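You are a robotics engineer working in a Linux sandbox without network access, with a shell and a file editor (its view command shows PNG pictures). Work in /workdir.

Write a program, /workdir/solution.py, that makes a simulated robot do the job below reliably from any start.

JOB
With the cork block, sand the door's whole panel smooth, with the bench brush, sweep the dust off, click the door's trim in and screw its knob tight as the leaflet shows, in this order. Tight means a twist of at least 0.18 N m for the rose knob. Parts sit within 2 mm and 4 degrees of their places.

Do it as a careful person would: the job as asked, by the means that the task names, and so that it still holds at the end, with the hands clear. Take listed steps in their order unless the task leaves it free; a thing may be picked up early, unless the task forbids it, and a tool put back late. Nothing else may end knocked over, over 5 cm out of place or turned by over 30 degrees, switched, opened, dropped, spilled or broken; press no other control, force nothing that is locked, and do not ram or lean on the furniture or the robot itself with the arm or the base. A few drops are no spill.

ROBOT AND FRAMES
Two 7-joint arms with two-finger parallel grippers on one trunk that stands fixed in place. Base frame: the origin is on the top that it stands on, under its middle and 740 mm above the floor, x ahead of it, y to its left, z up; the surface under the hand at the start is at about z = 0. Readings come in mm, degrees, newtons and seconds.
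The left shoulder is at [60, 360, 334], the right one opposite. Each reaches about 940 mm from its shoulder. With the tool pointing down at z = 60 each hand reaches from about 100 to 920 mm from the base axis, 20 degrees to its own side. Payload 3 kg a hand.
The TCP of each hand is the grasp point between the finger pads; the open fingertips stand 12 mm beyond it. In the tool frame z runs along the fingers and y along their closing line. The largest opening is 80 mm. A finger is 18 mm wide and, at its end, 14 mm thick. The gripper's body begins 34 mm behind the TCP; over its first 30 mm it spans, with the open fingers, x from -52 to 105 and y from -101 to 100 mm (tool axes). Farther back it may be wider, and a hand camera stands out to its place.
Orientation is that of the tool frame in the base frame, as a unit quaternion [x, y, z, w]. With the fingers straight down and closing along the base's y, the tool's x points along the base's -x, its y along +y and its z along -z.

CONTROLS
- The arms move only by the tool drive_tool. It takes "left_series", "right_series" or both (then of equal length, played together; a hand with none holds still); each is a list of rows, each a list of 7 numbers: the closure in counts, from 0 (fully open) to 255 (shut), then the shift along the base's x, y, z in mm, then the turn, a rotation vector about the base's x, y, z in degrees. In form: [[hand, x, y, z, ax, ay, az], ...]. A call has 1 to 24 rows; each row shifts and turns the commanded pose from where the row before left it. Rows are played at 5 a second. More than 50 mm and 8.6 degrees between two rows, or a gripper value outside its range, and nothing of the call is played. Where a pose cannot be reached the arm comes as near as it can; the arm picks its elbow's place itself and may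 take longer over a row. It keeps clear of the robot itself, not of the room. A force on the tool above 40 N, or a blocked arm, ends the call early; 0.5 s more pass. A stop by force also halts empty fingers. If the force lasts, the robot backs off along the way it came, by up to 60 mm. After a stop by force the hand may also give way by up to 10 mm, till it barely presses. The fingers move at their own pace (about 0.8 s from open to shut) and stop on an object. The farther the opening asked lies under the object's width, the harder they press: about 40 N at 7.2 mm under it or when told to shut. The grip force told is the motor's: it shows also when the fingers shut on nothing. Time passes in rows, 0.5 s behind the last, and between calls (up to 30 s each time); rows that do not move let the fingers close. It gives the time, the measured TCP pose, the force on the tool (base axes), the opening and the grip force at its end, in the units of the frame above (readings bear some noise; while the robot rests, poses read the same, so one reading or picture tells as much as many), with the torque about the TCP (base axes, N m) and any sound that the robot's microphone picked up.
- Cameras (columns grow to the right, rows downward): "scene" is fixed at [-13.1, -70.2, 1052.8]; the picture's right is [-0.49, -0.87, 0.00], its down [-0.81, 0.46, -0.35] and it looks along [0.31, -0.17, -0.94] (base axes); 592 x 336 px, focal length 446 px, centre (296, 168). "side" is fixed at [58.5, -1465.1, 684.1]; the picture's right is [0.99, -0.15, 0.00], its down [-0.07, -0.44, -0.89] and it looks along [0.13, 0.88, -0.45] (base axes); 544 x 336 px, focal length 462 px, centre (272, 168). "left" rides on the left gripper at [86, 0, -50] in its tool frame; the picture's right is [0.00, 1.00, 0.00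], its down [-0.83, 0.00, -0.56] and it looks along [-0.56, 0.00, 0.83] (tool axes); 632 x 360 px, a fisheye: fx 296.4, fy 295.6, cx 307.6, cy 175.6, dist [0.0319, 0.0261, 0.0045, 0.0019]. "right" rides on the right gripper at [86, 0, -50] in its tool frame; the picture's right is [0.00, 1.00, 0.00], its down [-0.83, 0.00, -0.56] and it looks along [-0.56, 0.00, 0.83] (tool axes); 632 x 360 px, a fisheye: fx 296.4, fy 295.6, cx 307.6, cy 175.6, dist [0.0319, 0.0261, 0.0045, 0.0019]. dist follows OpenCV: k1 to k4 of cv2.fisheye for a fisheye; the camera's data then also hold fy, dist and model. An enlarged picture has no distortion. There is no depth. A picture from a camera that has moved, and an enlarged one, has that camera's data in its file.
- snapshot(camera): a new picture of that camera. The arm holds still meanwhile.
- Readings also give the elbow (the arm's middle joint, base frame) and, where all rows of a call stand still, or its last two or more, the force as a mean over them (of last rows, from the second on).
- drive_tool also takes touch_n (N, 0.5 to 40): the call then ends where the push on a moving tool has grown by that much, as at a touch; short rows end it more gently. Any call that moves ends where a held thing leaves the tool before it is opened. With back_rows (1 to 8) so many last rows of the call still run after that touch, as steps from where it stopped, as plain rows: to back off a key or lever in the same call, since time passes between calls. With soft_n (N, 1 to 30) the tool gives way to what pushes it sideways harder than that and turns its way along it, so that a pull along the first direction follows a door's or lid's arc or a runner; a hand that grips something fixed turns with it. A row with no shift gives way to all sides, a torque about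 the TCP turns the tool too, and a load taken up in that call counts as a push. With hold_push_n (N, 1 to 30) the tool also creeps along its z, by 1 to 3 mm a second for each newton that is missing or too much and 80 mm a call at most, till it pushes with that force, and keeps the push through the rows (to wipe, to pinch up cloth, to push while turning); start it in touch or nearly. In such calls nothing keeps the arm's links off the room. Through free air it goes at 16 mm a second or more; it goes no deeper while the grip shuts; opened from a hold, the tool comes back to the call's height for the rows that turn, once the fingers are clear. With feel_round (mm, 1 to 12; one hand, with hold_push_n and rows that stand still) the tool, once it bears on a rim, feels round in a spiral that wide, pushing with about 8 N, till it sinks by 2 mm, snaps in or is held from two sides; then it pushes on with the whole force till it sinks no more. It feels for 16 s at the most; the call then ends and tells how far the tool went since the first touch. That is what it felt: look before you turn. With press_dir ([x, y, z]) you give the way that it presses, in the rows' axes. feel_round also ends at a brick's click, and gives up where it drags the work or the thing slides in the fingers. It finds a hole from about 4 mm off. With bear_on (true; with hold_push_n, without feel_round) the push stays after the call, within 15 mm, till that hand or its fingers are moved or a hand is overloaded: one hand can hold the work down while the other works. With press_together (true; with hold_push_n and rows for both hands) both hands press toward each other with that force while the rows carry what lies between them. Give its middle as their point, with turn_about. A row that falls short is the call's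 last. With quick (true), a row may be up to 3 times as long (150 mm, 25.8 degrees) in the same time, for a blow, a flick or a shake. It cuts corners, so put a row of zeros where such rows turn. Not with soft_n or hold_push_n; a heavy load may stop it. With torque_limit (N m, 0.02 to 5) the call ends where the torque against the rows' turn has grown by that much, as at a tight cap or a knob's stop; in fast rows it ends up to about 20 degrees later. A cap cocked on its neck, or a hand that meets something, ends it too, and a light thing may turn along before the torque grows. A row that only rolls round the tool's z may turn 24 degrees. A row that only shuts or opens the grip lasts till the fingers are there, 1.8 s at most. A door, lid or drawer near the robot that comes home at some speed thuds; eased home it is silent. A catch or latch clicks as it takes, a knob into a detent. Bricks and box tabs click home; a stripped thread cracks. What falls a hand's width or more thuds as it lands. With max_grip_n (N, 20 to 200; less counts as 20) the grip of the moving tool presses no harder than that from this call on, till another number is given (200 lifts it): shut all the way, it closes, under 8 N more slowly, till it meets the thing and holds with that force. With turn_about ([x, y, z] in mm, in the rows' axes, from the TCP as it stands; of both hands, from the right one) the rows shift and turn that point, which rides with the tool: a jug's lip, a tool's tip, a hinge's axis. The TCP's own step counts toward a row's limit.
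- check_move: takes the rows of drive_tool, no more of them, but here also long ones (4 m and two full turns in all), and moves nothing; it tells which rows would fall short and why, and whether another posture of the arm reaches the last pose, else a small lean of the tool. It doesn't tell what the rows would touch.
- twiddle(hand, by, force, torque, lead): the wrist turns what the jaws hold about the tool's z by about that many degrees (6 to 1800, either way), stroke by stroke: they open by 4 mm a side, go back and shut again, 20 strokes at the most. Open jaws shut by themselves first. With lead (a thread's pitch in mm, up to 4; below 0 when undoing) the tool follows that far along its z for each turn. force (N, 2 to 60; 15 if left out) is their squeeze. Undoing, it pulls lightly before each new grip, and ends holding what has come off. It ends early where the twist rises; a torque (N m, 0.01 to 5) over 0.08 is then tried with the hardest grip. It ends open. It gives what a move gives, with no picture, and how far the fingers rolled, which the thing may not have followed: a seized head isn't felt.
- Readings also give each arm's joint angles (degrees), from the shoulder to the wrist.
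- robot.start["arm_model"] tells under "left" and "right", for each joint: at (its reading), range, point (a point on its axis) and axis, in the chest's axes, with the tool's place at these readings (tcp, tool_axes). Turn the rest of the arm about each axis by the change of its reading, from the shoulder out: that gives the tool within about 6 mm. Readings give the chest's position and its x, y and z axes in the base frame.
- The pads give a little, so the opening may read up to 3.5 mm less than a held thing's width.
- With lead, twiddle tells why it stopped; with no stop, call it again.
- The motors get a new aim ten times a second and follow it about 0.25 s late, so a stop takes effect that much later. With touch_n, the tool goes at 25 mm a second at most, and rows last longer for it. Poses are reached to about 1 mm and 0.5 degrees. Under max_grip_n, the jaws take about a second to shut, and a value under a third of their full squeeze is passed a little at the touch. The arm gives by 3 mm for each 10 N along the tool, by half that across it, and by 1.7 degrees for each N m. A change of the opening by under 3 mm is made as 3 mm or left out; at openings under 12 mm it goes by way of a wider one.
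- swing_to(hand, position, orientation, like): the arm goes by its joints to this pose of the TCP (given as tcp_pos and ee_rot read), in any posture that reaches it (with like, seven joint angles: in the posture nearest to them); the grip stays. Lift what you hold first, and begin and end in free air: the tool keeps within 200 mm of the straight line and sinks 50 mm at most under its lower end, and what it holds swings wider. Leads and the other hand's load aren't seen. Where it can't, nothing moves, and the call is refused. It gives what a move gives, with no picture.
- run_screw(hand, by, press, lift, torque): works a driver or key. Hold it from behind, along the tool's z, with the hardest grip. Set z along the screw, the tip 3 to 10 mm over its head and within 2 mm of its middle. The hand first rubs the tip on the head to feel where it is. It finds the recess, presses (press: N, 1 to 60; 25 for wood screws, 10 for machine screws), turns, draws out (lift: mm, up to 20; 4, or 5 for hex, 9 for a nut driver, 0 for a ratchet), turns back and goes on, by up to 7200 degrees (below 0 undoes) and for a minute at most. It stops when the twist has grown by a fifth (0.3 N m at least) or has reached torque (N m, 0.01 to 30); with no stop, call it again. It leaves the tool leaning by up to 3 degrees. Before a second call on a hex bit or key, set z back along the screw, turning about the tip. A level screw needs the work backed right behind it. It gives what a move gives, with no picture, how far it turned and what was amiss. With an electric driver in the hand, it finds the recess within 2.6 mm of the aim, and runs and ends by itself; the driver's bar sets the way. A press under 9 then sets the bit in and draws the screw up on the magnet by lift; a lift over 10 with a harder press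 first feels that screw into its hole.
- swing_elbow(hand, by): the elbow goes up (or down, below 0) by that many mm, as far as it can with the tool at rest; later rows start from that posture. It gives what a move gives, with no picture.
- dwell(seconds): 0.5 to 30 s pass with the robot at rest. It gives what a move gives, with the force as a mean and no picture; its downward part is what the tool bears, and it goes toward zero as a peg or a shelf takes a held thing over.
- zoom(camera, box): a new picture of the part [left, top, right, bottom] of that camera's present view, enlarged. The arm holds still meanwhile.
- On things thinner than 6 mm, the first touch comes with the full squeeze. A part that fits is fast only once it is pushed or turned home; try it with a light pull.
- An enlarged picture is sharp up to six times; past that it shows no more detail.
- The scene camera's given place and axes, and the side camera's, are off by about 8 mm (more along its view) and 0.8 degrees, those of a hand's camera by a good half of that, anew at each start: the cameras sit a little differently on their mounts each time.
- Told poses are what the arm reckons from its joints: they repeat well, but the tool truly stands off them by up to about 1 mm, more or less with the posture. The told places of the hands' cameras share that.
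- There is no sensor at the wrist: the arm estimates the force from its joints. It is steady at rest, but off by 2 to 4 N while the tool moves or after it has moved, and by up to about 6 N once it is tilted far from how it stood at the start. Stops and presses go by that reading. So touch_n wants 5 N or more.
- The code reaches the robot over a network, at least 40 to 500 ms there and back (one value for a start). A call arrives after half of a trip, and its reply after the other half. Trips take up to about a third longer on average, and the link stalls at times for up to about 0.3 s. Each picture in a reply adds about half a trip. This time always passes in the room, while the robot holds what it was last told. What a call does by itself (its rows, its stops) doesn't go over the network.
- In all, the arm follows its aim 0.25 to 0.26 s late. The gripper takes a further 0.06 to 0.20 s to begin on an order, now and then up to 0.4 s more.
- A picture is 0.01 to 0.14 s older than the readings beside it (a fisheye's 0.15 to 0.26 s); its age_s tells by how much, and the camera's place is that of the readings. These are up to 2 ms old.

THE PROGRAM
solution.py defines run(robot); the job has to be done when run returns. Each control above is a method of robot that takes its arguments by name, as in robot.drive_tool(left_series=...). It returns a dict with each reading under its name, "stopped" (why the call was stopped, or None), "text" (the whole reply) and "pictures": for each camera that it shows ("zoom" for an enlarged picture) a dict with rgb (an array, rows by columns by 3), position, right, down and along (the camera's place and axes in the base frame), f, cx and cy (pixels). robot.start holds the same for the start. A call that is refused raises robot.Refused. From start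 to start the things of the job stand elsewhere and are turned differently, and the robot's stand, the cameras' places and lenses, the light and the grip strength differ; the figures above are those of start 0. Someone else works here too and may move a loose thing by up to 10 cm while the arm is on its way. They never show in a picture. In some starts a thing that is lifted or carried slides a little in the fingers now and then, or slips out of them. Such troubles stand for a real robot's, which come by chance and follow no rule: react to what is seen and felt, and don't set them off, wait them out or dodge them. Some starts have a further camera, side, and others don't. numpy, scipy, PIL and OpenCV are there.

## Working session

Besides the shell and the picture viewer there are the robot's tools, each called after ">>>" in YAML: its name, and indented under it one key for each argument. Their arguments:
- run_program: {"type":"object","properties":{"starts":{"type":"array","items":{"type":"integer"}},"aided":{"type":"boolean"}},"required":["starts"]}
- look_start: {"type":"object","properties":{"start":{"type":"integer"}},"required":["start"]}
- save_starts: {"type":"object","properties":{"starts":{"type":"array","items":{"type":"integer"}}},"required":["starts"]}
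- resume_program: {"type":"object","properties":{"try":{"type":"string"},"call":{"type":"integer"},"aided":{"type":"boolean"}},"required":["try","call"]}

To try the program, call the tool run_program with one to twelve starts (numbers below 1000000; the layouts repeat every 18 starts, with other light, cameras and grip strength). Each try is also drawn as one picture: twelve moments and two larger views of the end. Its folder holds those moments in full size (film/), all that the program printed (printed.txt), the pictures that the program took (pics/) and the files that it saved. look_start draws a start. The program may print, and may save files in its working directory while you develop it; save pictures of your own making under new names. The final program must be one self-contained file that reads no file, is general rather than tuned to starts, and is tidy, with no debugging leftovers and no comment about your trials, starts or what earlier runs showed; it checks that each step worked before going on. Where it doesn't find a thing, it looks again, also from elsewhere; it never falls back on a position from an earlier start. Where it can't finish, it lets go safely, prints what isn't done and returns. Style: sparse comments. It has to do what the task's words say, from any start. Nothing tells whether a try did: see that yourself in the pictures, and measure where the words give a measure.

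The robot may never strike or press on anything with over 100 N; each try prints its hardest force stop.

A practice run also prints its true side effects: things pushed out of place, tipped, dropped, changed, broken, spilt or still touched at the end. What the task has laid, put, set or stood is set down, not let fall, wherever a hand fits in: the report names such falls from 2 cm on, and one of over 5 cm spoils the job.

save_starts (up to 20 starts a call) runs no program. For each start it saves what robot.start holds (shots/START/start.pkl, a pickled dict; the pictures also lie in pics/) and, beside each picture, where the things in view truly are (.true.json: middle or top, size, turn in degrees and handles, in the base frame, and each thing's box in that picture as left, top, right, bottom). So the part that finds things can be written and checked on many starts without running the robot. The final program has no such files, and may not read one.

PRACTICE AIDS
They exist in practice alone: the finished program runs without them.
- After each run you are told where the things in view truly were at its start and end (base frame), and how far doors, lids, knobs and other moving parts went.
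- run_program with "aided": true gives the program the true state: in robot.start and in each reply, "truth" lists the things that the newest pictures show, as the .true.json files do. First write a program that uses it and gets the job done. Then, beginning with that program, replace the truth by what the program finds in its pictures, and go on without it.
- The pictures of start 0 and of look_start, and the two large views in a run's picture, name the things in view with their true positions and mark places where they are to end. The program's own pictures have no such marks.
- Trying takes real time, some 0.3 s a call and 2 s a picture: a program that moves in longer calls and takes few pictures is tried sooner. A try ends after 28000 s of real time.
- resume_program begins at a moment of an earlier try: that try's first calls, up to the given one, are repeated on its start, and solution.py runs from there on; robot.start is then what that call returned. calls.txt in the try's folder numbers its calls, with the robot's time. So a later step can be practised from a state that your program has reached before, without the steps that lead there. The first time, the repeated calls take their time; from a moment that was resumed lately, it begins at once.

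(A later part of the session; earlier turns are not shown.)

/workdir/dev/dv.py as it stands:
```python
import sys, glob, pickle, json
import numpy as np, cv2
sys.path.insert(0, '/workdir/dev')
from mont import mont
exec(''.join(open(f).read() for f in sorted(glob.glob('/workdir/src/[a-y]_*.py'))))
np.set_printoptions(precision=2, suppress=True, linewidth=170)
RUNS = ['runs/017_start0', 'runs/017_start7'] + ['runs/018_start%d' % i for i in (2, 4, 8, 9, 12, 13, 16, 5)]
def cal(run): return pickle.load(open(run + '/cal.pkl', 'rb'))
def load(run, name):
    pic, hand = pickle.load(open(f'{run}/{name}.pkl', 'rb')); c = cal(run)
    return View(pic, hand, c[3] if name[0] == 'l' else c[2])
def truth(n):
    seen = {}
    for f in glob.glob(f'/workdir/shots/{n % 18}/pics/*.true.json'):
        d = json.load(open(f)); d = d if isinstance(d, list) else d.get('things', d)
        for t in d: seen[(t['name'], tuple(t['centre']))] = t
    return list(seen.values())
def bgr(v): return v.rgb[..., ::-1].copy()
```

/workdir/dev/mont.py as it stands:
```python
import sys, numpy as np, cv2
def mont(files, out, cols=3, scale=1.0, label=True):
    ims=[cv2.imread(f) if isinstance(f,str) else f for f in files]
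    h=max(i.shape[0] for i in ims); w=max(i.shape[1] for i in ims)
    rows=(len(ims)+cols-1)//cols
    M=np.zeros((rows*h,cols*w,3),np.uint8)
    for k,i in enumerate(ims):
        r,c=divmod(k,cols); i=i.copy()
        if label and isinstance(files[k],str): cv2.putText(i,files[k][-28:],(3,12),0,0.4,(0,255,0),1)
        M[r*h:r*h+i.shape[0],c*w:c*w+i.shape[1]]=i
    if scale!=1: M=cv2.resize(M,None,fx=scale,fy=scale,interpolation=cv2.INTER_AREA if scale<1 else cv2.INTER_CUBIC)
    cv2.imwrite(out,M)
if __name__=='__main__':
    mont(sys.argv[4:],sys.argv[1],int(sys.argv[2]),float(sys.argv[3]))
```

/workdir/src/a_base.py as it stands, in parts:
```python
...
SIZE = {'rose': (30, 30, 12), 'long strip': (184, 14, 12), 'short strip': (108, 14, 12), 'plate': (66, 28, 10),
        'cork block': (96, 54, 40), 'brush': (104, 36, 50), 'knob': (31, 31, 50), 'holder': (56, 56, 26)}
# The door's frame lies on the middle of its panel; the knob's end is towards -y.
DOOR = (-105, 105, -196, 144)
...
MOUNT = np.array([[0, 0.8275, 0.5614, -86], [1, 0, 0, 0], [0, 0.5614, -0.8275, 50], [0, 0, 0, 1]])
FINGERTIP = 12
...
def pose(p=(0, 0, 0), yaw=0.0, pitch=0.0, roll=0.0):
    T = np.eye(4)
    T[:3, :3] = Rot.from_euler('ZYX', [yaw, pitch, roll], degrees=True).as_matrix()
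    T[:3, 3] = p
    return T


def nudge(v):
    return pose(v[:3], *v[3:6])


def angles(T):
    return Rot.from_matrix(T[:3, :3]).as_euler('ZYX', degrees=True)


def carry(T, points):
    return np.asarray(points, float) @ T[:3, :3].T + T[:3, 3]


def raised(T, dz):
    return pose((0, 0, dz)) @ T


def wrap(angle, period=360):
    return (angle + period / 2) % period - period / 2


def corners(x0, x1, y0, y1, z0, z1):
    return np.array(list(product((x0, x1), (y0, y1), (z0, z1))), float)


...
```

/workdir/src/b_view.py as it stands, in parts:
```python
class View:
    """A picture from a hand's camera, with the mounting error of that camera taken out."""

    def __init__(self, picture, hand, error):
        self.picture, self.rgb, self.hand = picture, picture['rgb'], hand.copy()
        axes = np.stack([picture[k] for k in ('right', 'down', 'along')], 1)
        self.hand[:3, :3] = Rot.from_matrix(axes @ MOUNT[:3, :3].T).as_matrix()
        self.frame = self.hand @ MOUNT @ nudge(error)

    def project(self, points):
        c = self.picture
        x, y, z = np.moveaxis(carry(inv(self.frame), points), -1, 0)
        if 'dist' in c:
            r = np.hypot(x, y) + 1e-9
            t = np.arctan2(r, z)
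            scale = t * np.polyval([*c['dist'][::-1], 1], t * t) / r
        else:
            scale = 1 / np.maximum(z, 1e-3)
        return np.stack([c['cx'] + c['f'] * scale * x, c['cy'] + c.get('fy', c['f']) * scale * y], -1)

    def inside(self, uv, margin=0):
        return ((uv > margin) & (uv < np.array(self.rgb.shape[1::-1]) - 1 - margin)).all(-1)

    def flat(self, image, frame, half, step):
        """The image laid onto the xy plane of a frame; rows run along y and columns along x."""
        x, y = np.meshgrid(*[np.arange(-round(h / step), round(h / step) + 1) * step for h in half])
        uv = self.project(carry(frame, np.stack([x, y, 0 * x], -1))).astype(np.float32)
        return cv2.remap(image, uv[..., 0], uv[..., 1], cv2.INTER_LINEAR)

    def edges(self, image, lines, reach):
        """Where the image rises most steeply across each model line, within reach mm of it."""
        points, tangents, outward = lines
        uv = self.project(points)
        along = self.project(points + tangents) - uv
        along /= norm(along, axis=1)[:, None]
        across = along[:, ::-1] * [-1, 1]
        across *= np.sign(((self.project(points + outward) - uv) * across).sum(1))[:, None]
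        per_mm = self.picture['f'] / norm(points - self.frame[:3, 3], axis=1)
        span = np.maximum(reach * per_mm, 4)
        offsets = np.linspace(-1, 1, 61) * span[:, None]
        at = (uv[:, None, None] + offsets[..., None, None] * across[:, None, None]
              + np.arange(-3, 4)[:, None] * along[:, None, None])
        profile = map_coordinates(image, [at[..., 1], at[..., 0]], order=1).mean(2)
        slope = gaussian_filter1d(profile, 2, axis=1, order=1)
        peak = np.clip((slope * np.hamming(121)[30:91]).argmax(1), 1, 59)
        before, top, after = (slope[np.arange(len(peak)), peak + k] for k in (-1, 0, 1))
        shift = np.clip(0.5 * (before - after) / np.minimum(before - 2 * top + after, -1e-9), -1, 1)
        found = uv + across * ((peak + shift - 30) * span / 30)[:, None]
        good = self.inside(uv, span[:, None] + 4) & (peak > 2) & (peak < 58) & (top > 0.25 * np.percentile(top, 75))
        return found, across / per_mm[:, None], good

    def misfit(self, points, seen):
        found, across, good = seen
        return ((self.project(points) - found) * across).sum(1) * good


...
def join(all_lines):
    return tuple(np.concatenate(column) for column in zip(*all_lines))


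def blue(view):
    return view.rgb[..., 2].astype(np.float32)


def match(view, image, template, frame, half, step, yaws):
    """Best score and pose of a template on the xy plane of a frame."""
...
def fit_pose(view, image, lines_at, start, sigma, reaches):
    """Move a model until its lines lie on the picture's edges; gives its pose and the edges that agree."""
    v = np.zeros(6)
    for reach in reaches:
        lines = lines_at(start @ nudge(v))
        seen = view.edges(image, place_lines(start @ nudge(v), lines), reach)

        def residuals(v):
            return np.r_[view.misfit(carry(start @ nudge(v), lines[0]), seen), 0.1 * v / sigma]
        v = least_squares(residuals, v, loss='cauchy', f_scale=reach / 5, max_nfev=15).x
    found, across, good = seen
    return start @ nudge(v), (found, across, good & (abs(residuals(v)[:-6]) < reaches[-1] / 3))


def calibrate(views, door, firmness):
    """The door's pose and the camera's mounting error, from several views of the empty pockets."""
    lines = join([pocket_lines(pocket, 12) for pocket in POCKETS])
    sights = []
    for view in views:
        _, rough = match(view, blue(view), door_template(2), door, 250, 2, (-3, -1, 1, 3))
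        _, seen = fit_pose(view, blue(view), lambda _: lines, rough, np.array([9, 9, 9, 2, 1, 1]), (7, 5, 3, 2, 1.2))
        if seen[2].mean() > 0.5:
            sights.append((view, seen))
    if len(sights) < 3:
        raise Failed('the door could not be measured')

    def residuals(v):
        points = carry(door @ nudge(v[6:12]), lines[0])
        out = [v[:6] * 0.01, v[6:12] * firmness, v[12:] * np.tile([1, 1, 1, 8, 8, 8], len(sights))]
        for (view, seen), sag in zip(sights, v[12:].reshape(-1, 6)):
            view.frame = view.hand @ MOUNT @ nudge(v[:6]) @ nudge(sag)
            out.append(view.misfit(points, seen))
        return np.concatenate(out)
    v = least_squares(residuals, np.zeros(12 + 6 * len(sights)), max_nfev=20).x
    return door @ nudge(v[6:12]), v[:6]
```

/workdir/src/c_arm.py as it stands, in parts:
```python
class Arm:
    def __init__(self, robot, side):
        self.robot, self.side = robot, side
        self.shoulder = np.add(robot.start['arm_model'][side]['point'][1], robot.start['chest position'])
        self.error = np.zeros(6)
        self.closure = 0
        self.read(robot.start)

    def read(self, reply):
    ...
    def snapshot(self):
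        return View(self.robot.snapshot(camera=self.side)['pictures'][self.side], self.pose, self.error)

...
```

View /workdir/dev/m1.png

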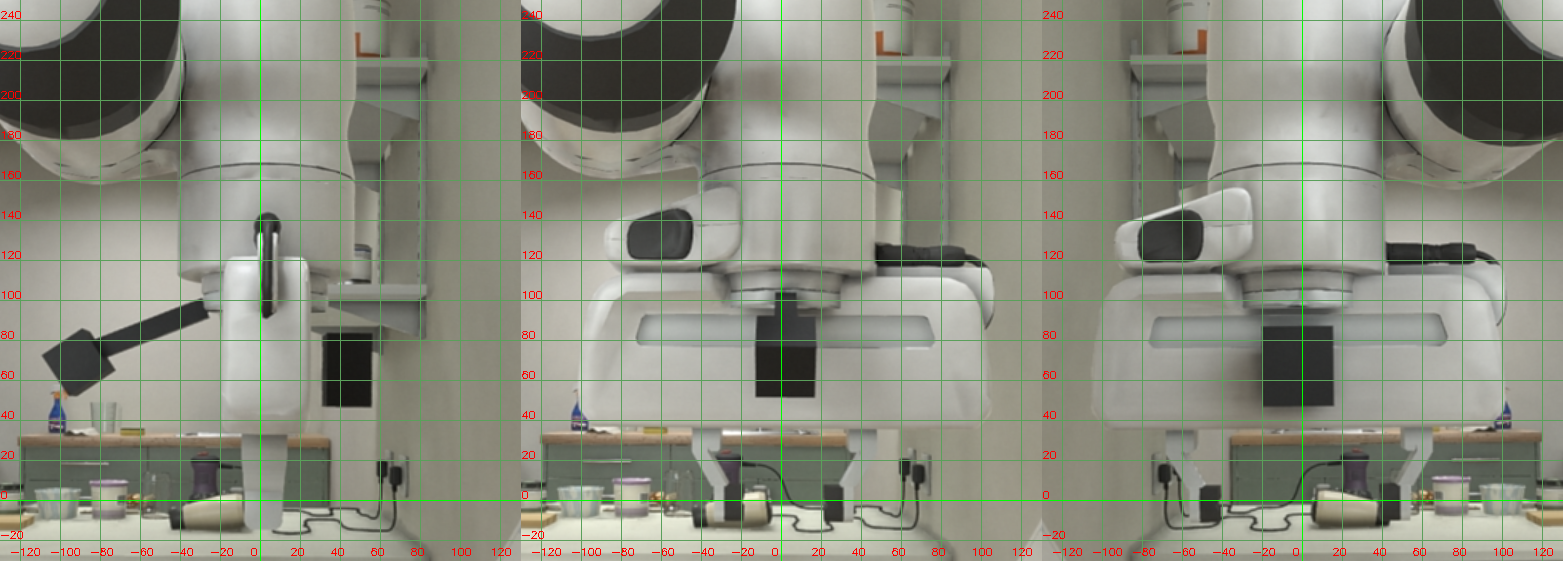

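View /workdir/dev/m2.png

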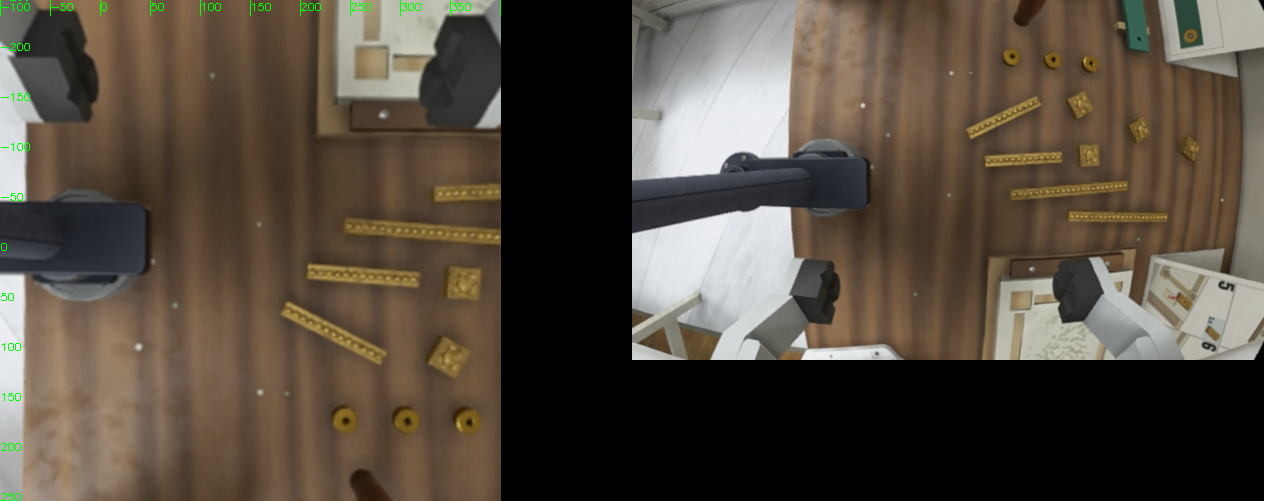

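```bash
cd /workdir; cat > /tmp/a.py <<'EOF'
exec(open('dev/dv.py').read())
import collections
d=collections.defaultdict(set)
for n in range(18):
    for t in truth(n):
        if t['name'] not in('cork block','bench brush','leaf backplate','rose knob','door leaflet','corner rose','long beading strip','short beading strip','knob holder'):
            d[t['name']].add((tuple(t['centre']),tuple(t['size']),t['yaw']))
for k,v in d.items(): print(k,list(v)[:3],len(v))
print([t for t in truth(0) if 'leaflet' in t['name']][0])
for n in range(18):
    print(n,[(t['name'][:5],t['centre'][:2],t['yaw']) for t in truth(n) if t['name'] in('corner rose','short beading strip') and t['centre'][1]>95 and t['centre'][0]<340])
EOF
python3 /tmp/a.py
```

```text
rough door paint [((335.0, -284.0, 31.0), (180.0, 105.0, 1.0), -90.0)] 1
door dust [((335.0, -284.0, 31.0), (180.0, 105.0, 1.0), -90.0)] 1
thumb nut [((365.0, 165.0, 7.0), (24.0, 24.0, 14.0), 0.0)] 1
{'name': 'door leaflet', 'centre': [585.0, -343.0, 133.0], 'size': [420.0, 193.0, 265.0], 'yaw': -92.0, 'tilt': 0, 'foot_top_z': [0.0, 265.0], 'box': [-60, -13, 236, 266]}
0 []
1 [('corne', [293.0, 111.0], -114.0)]
2 []
3 []
4 [('short', [239.0, 98.0], -66.0)]
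5 []
6 [('short', [188.0, 99.0], -92.0)]
7 []
8 []
9 []
10 [('short', [281.0, 105.0], -78.0)]
11 [('short', [161.0, 106.0], -98.0)]
12 [('short', [264.0, 126.0], -95.0)]
13 [('corne', [313.0, 97.0], -107.0)]
14 []
15 [('short', [204.0, 109.0], -100.0)]
16 [('short', [258.0, 107.0], -110.0)]
17 [('short', [264.0, 116.0], -97.0)]
```

```bash
cd /workdir; cat > /tmp/a.py <<'EOF'
exec(open('dev/dv.py').read())
ims=[]
for r,n in ((RUNS[0],'ls'),(RUNS[6],'ls'),('runs/019_start0','lp')):
    v=load(r,n); print(v.frame[:3,3])
    im=v.flat(v.rgb,pose((330,300,0)),(220,200),1)[...,::-1].copy()
    for x in range(150,551,50): cv2.putText(im,str(x),(x-110,10),0,0.35,(0,255,0)); cv2.line(im,(x-110,0),(x-110,400),(0,120,0))
    for y in range(100,501,50): cv2.putText(im,str(y),(0,y-100),0,0.35,(0,255,0)); cv2.line(im,(0,y-100),(440,y-100),(0,120,0))
    ims.append(im)
mont(ims,'dev/m1.png',3,1.1)
EOF
python3 /tmp/a.py
```

```text
[351.47  56.11 427.76]
[351.24  63.8  428.32]
[145.62  28.05 399.71]
```

View /workdir/dev/m1.png

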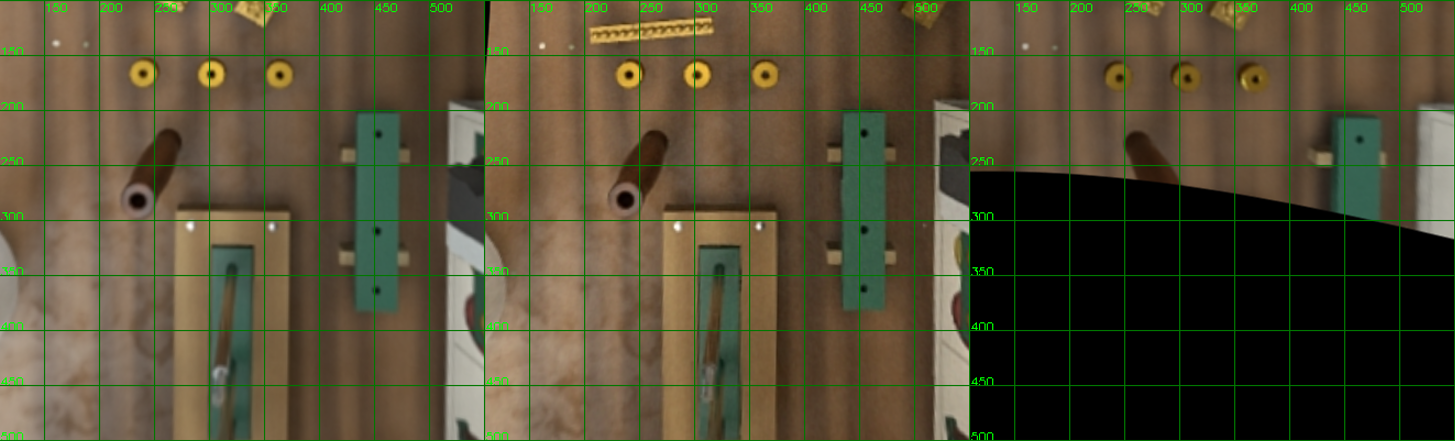

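```bash
cd /workdir; python3 - <<'EOF'
s=open('src/b_view.py').read()
s=s.replace('''    def __init__(self, picture, hand, error):
        self.picture, self.rgb, self.hand = picture, picture['rgb'], hand.copy()
''','''    def __init__(self, picture, hand, error, width, white):
        self.picture, self.rgb, self.hand = picture, picture['rgb'], hand.copy()
''')
s=s.replace('''        self.frame = self.hand @ MOUNT @ nudge(error)

''','''        self.frame = self.hand @ MOUNT @ nudge(error)
        self.eye = self.frame[:3, 3]
        self.blue = self.rgb[..., 2].astype(np.float32)
        self.logs = np.log(cv2.GaussianBlur(self.rgb.astype(np.float32), (0, 0), 1) + 4) - np.float32(white)
        red, self.light, blue = np.moveaxis(self.logs, -1, 0)
        # Bench and door have no yellowness; gold has much of it and the pink knob less than none.
        self.yellow, self.warm = 2 * self.light - red - blue, red - blue
        self.gold = np.clip(self.yellow, 0, 0.5) * 2 * (red > self.light)
        self.hidden = np.zeros(self.blue.shape, bool)
        for box in finger_boxes(width) + [(-20, 20, -103, 103, 34, 50)]:
            self.hidden |= self.cover(carry(self.hand, corners(*box)), 6)

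''')
s=s.replace('''    def inside(self''','''    def ground(self, uv, z):
        """Where the rays through pixels of an enlarged picture meet the height z."""
        c = self.picture
        rays = np.c_[(np.reshape(uv, (-1, 2)) - (c['cx'], c['cy'])) / c['f'], np.ones(np.size(uv) // 2)] @ self.frame[:3, :3].T
        return self.eye + rays * ((z - self.eye[2]) / rays[:, 2:])

    def cover(self, points, grow=0):
        """The pixels that the hull of these points covers."""
        hull = cv2.convexHull(np.clip(self.project(points), -1e4, 1e4).round().astype(np.int32))
        mask = cv2.fillConvexPoly(np.zeros(self.blue.shape, np.uint8), hull, 1)
        return (cv2.polylines(mask, [hull], True, 1, 2 * grow) if grow else mask) > 0

    def inside(self''')
s=s.replace("norm(points - self.frame[:3, 3], axis=1)","norm(points - self.eye, axis=1)")
s=s.replace('''        good = self.inside(uv, span[:, None] + 4) & (peak > 2) & (peak < 58) & (top > 0.25 * np.percentile(top, 75))
        return found, across / per_mm[:, None], good
''','''        free = self.inside(uv, span[:, None] + 4) & (map_coordinates(self.hidden, (uv.T[::-1] + found.T[::-1]) / 2, order=0) == 0)
        good = free & (peak > 2) & (peak < 58) & (top > 0.25 * np.percentile(top * free, 90))
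        return found, across / per_mm[:, None], good, free
''')
s=s.replace("        found, across, good = seen\n        return ((","        found, across, good, _ = seen\n        return ((")
s=s.replace('''def blue(view):
    return view.rgb[..., 2].astype(np.float32)


''','')
s=s.replace("blue(view)","view.blue")
s=s.replace('''    found, across, good = seen
    return start @ nudge(v), (found, across, good & (abs(residuals(v)[:-6]) < reaches[-1] / 3))
''','''    found, across, good, free = seen
    return start @ nudge(v), (found, across, good & (abs(residuals(v)[:-6]) < reaches[-1] / 3), free)


def agreement(seen):
    return seen[2].sum() / max(seen[3].sum(), 8)
''')
s=s.replace("        lines = lines_at(start @ nudge(v))\n","        lines = lines_at(carry(inv(start @ nudge(v)), view.eye))\n")
s=s.replace("if seen[2].mean() > 0.5:","if agreement(seen) > 0.6:")
open('src/b_view.py','w').write(s)
s=open('src/a_base.py').read()
s+='''

def block(size):
    return corners(-size[0] / 2, size[0] / 2, -size[1] / 2, size[1] / 2, 0, size[2])


def finger_boxes(width):
    return [(-x, x, *sorted((side * (width / 2 + near), side * (width / 2 + far))), low, high) for side in (-1, 1)
            for x, near, far, low, high in ((9, 0, 14, -FINGERTIP, 8), (11, 2, 20, 8, 16), (11, 7, 26, 16, 35))]
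'''
open('src/a_base.py','w').write(s)
s=open('src/c_arm.py').read()
s=s.replace("self.pose, self.error)","self.pose, self.error, self.width, self.white)").replace("self.error = np.zeros(6)","self.error, self.white = np.zeros(6), np.zeros(3)")
open('src/c_arm.py','w').write(s)
EOF
cat > src/d_things.py <<'EOF'


def box_lines(size, eye):
    """The outline of a box as seen from a point in its own frame."""
    limits = np.array([block(size).min(0), block(size).max(0)])
    facing = np.array([eye < limits[0], eye > limits[1]])
    rows = []
    for k, a, b in product(range(3), (0, 1), (0, 1)):
        i, j = (k + 1) % 3, (k + 2) % 3
        if facing[a, i] != facing[b, j]:
            for s in np.linspace(limits[0, k] + 1.5, limits[1, k] - 1.5, min(int(size[k] / 1.5), 40)):
                point, outward = np.zeros(3), np.zeros(3)
                point[[k, i, j]] = s, limits[a, i], limits[b, j]
                outward[[i, j]] = 2 * a - 1, 2 * b - 1
                rows.append((point, np.eye(3)[k], outward))
    return tuple(np.array(rows).transpose(1, 0, 2))


def blobs(mask, least):
    """Masks of the connected patches of at least so many pixels."""
    clean = cv2.morphologyEx(mask.astype(np.uint8), cv2.MORPH_OPEN, np.ones((3, 3)))
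    count, labels, stats, _ = cv2.connectedComponentsWithStats(cv2.morphologyEx(clean, cv2.MORPH_CLOSE, np.ones((5, 5))))
    return [labels == i for i in range(1, count) if stats[i, cv2.CC_STAT_AREA] >= least]


def pixels(mask):
    return np.argwhere(mask)[:, ::-1].astype(float)


def pixel_size(view, z):
    return (view.eye[2] - z) / view.picture['f']


def footprint(view, mask, z):
    """Pose, length and width of the smallest rectangle round a patch."""
    middle, sides, yaw = cv2.minAreaRect(view.ground(pixels(mask), z)[:, :2].astype(np.float32))
    return pose((*middle, z), yaw + 90 * (sides[1] > sides[0])), max(sides), min(sides)


def fit_trim(view, mask, floor):
    """The kind and pose of the trim that best explains a gold patch lying at this height, if any does."""
    rough, length, width = footprint(view, mask, floor + 6)
    image = -cv2.GaussianBlur(view.gold * cv2.dilate(mask.astype(np.uint8), np.ones((7, 7))), (0, 0), 0.5)
    best = (0.8, None)
    for kind in TRIM:
        size = SIZE[kind]
        if -5 < length - size[0] < 28 and -5 < width - size[1] < 28:
            T, seen = fit_pose(view, image, lambda eye: box_lines(size, eye), raised(rough, -6),
                               np.array([20, 20, 1e-3, 40, 1e-3, 1e-3]), (8, 5, 3, 2))
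            covered = view.cover(carry(T, block(size))) & ~view.hidden
            overlap = (covered & mask).sum() / (covered | mask).sum()
            if overlap > best[0] and agreement(seen) > 0.6:
                best = (overlap, (kind, T))
    return best[1]


def find_tool(view, kind, floor, centre, half, step):
    """The cork block or the brush, by the colour and shape of its top."""
    yellow, warm = TOOL_COLOUR[kind]
    smooth = 1.5 / pixel_size(view, floor)
    away = ((cv2.GaussianBlur(view.yellow, (0, 0), smooth) - yellow) / 0.05) ** 2 + ((view.warm - warm) / 0.2) ** 2
    length, width, height = SIZE[kind]
    template = np.pad(np.ones((round(width / step), round(length / step)), np.float32), round(12 / step))
    image = np.exp(-away).astype(np.float32) * ~view.hidden
    score, T = match(view, image, template, pose((*centre[:2], floor + height - 2)), half, step, range(-90, 90, 4))
    score, T = match(view, image, template, T, 80, step, np.arange(-3, 3.1, 0.5))
    return score, raised(T, 2 - height)


def find_leaflet(view, floor):
    """Frame of the middle of a standing leaflet's front edge."""
    template = np.zeros((150, 16), np.float32)
    template[5:-5, 10:] = 1
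    paper = (view.warm < 0.2).astype(np.float32) * ~view.hidden
    score, T = match(view, paper, template, pose((*view.eye[:2], floor)), 480, 3, range(-24, 25))
    return score, T @ pose((6, 0, 0))
EOF
python3 - <<'EOF'
s=open('/workdir/src/a_base.py').read()
s=s.replace("# The door's frame","TRIM = ('rose', 'long strip', 'short strip', 'plate')\nTOOL_COLOUR = {'cork block': (0.06, 0.62), 'brush': (0.13, 0.52)}\n# The door's frame")
open('/workdir/src/a_base.py','w').write(s)
s=open('/workdir/dev/dv.py').read()
s=s.replace("    return View(pic, hand, c[3] if name[0] == 'l' else c[2])","""    e = c[3] if name[0] == 'l' else c[2]
    p, h = pickle.load(open(f"{run}/{'l' if name[0] == 'l' else 'r'}c1.pkl", 'rb'))
    v = View(p, h, e, 80, 0); w = np.median(v.flat(v.logs, c[0] @ pose((0, 134, 0)), (80, 4), 1), (0, 1))
    return View(pic, hand, e, 80, w - w[1])""")
open('/workdir/dev/dv.py','w').write(s)
EOF
cat > /tmp/a.py <<'EOF'
exec(open('dev/dv.py').read())
import time
NAME={'rose':'corner rose','long strip':'long beading strip','short strip':'short beading strip','plate':'leaf backplate','cork block':'cork block','brush':'bench brush','leaf':'door leaflet'}
def err(n,kind,T):
    c=[t for t in truth(n) if t['name']==NAME[kind]]; t=min(c,key=lambda t:norm(T[:2,3]-t['centre'][:2]))
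    return f"{kind[:5]}({T[0,3]-t['centre'][0]:.1f},{T[1,3]-t['centre'][1]:.1f},{wrap(angles(T)[0]-t['yaw'],90):.1f})"
for r in RUNS:
    n=int(r.split('start')[1]); door=cal(r)[0]; floor=door[2,3]-30; out=[]; t0=time.time()
    for nm in ('lz','tz'):
        v=load(r,nm)
        for m in blobs((v.gold>0.55)&~v.hidden,250/pixel_size(v,0)**2):
            f=fit_trim(v,m,floor)
            out.append(err(n,*f) if f else '-')
    for k in TOOL_COLOUR:
        s,T=find_tool(v,k,floor,v.eye,320,2); out.append('%.2f'%s+err(n,k,T))
    s,T=find_leaflet(load(r,'rs'),floor); out.append('%.2f'%s+err(n,'leaf',T@pose((96,0,0))))
    s,T=find_leaflet(load(r,'ls'),floor); out.append('%.2f %s'%(s,T[:2,3].round()))
    print(n,' '.join(out),round(time.time()-t0,1))
EOF
python3 /tmp/a.py
```

```text
0 - - - - - long (1.6,-1.0,0.7) - - - rose(1.6,1.3,0.9) rose(1.1,2.1,-1.0) - 0.01cork (99.2,247.5,45.0) 0.05brush(305.6,310.2,20.0) 1.00leaf(209.2,-264.6,-21.0) 1.00 [671.  63.] 0.8
7 - - - - - - - - rose(1.2,0.0,-0.2) rose(1.5,0.7,-0.2) rose(1.0,-1.5,-0.4) - 0.00cork (-68.7,-349.2,31.0) 0.30brush(-56.8,87.7,5.0) 1.00leaf(197.8,-367.0,-24.0) 1.00 [686. 169.] 0.7
2 - - long (0.5,-0.9,0.1) - - - long (-0.1,0.4,1.1) - rose(1.9,1.3,1.7) rose(0.4,1.3,0.1) rose(1.4,2.3,0.1) - 0.00cork (109.5,299.1,3.0) 0.00brush(-277.1,181.0,22.0) 1.00leaf(200.6,-331.5,-20.0) 1.00 [679. 196.] 0.7
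4 long (-1.2,0.1,-0.2) short(-2.0,1.4,0.4) - - - - - - rose(-0.9,0.5,-0.4) rose(-0.2,3.1,0.4) rose(0.1,1.8,-0.5) - plate(1.5,-1.5,1.4) 0.05cork (350.3,277.7,-10.5) 0.10brush(-77.8,117.2,13.0) 1.00leaf(194.6,-186.6,-21.0) 1.00 [ 731. -130.] 0.8
8 - - long (-0.5,-0.6,0.2) - long (-0.3,-0.4,0.3) - - - - rose(0.0,2.3,0.8) rose(0.3,0.4,0.4) - 0.00cork (142.4,208.5,-1.0) 0.36brush(-155.6,153.8,-4.0) 1.00leaf(152.7,-271.1,-23.0) 1.00 [ 725. -118.] 0.7
9 short(-1.4,0.0,0.2) - - long (-0.8,-0.9,0.1) long (-1.8,-1.2,0.2) - - - rose(0.1,-0.2,0.0) rose(0.4,-0.9,1.0) - - 0.00cork (365.8,-156.7,2.5) 0.21brush(288.4,225.2,-26.0) 1.00leaf(96.9,-299.2,-18.0) 1.00 [751. -78.] 0.8
12 - - short(0.7,-0.6,0.6) - long (2.5,-2.3,-0.1) - - - rose(2.3,-1.6,0.0) rose(1.5,0.4,1.1) rose(2.3,-1.3,0.2) - 0.03cork (345.9,278.6,22.5) 0.00brush(-169.4,305.4,-12.0) 1.00leaf(200.1,-256.6,-23.0) 1.00 [733. -95.] 0.7
13 - - - long (-0.6,0.3,0.3) long (-0.1,0.8,0.2) - rose(-0.4,1.5,2.1) - - rose(0.4,2.1,0.5) rose(0.4,1.8,-1.2) - - 0.00cork (-213.6,103.1,10.0) 0.22brush(-261.4,92.5,-25.5) 1.00leaf(224.5,-434.1,-22.0) 1.00 [732. -75.] 0.7
16 - - - - - long (0.3,0.1,0.8) - - rose(0.0,1.8,0.2) - - - 0.00cork (150.1,292.1,15.0) 0.07brush(257.7,337.9,-11.5) 1.00leaf(219.3,-133.0,-24.0) 1.00 [623.  49.] 0.9
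5 - short(-2.7,-0.3,0.1) long (-0.5,0.1,-0.3) long (-0.0,-0.6,-0.1) - - - - - - rose(-0.1,0.6,0.9) - 0.00cork (-158.4,202.6,11.0) 0.04brush(-45.4,141.5,16.0) 1.00leaf(157.3,-327.1,-22.0) 1.00 [758. -56.] 0.8
```

```bash
cd /workdir; cat > /tmp/a.py <<'EOF'
exec(open('dev/dv.py').read())
ims=[]
f=lambda a: cv2.cvtColor(np.clip(a,0,255).astype(np.uint8),cv2.COLOR_GRAY2BGR)
for r,nm in ((RUNS[0],'lz'),(RUNS[8],'tz')):
    v=load(r,nm); im=bgr(v); im[v.hidden]//=2
    ims+=[im,f(v.gold*255),f(v.yellow*300+100)]
    print(np.median(v.yellow),np.median(v.warm),np.median(v.logs,(0,1)),np.median(v.rgb,(0,1)))
v=load(RUNS[0],'rc1'); door=cal(RUNS[0])[0]
p=v.flat(v.blue,door@pose((0,140,0)),(40,20),1).mean(1); print(p.round())
mont(ims,'dev/m1.png',3,0.7)
EOF
python3 /tmp/a.py
```

```text
-0.029542208 0.38659358 [4.95 4.75 4.57] [138. 111.  85.]
-0.0016341209 0.4556346 [4.6  4.36 4.11] [96. 74. 51.]
[165. 235. 233. 231. 231. 231. 230. 231. 231. 231. 230. 230. 230. 231. 230. 230. 231. 230. 230. 229. 229. 229. 229. 230. 216.  79.  85.  85.  87.  87.  88.  89.  89.
  89.  90.  90.  90.  90.  89.  73.  52.]
```

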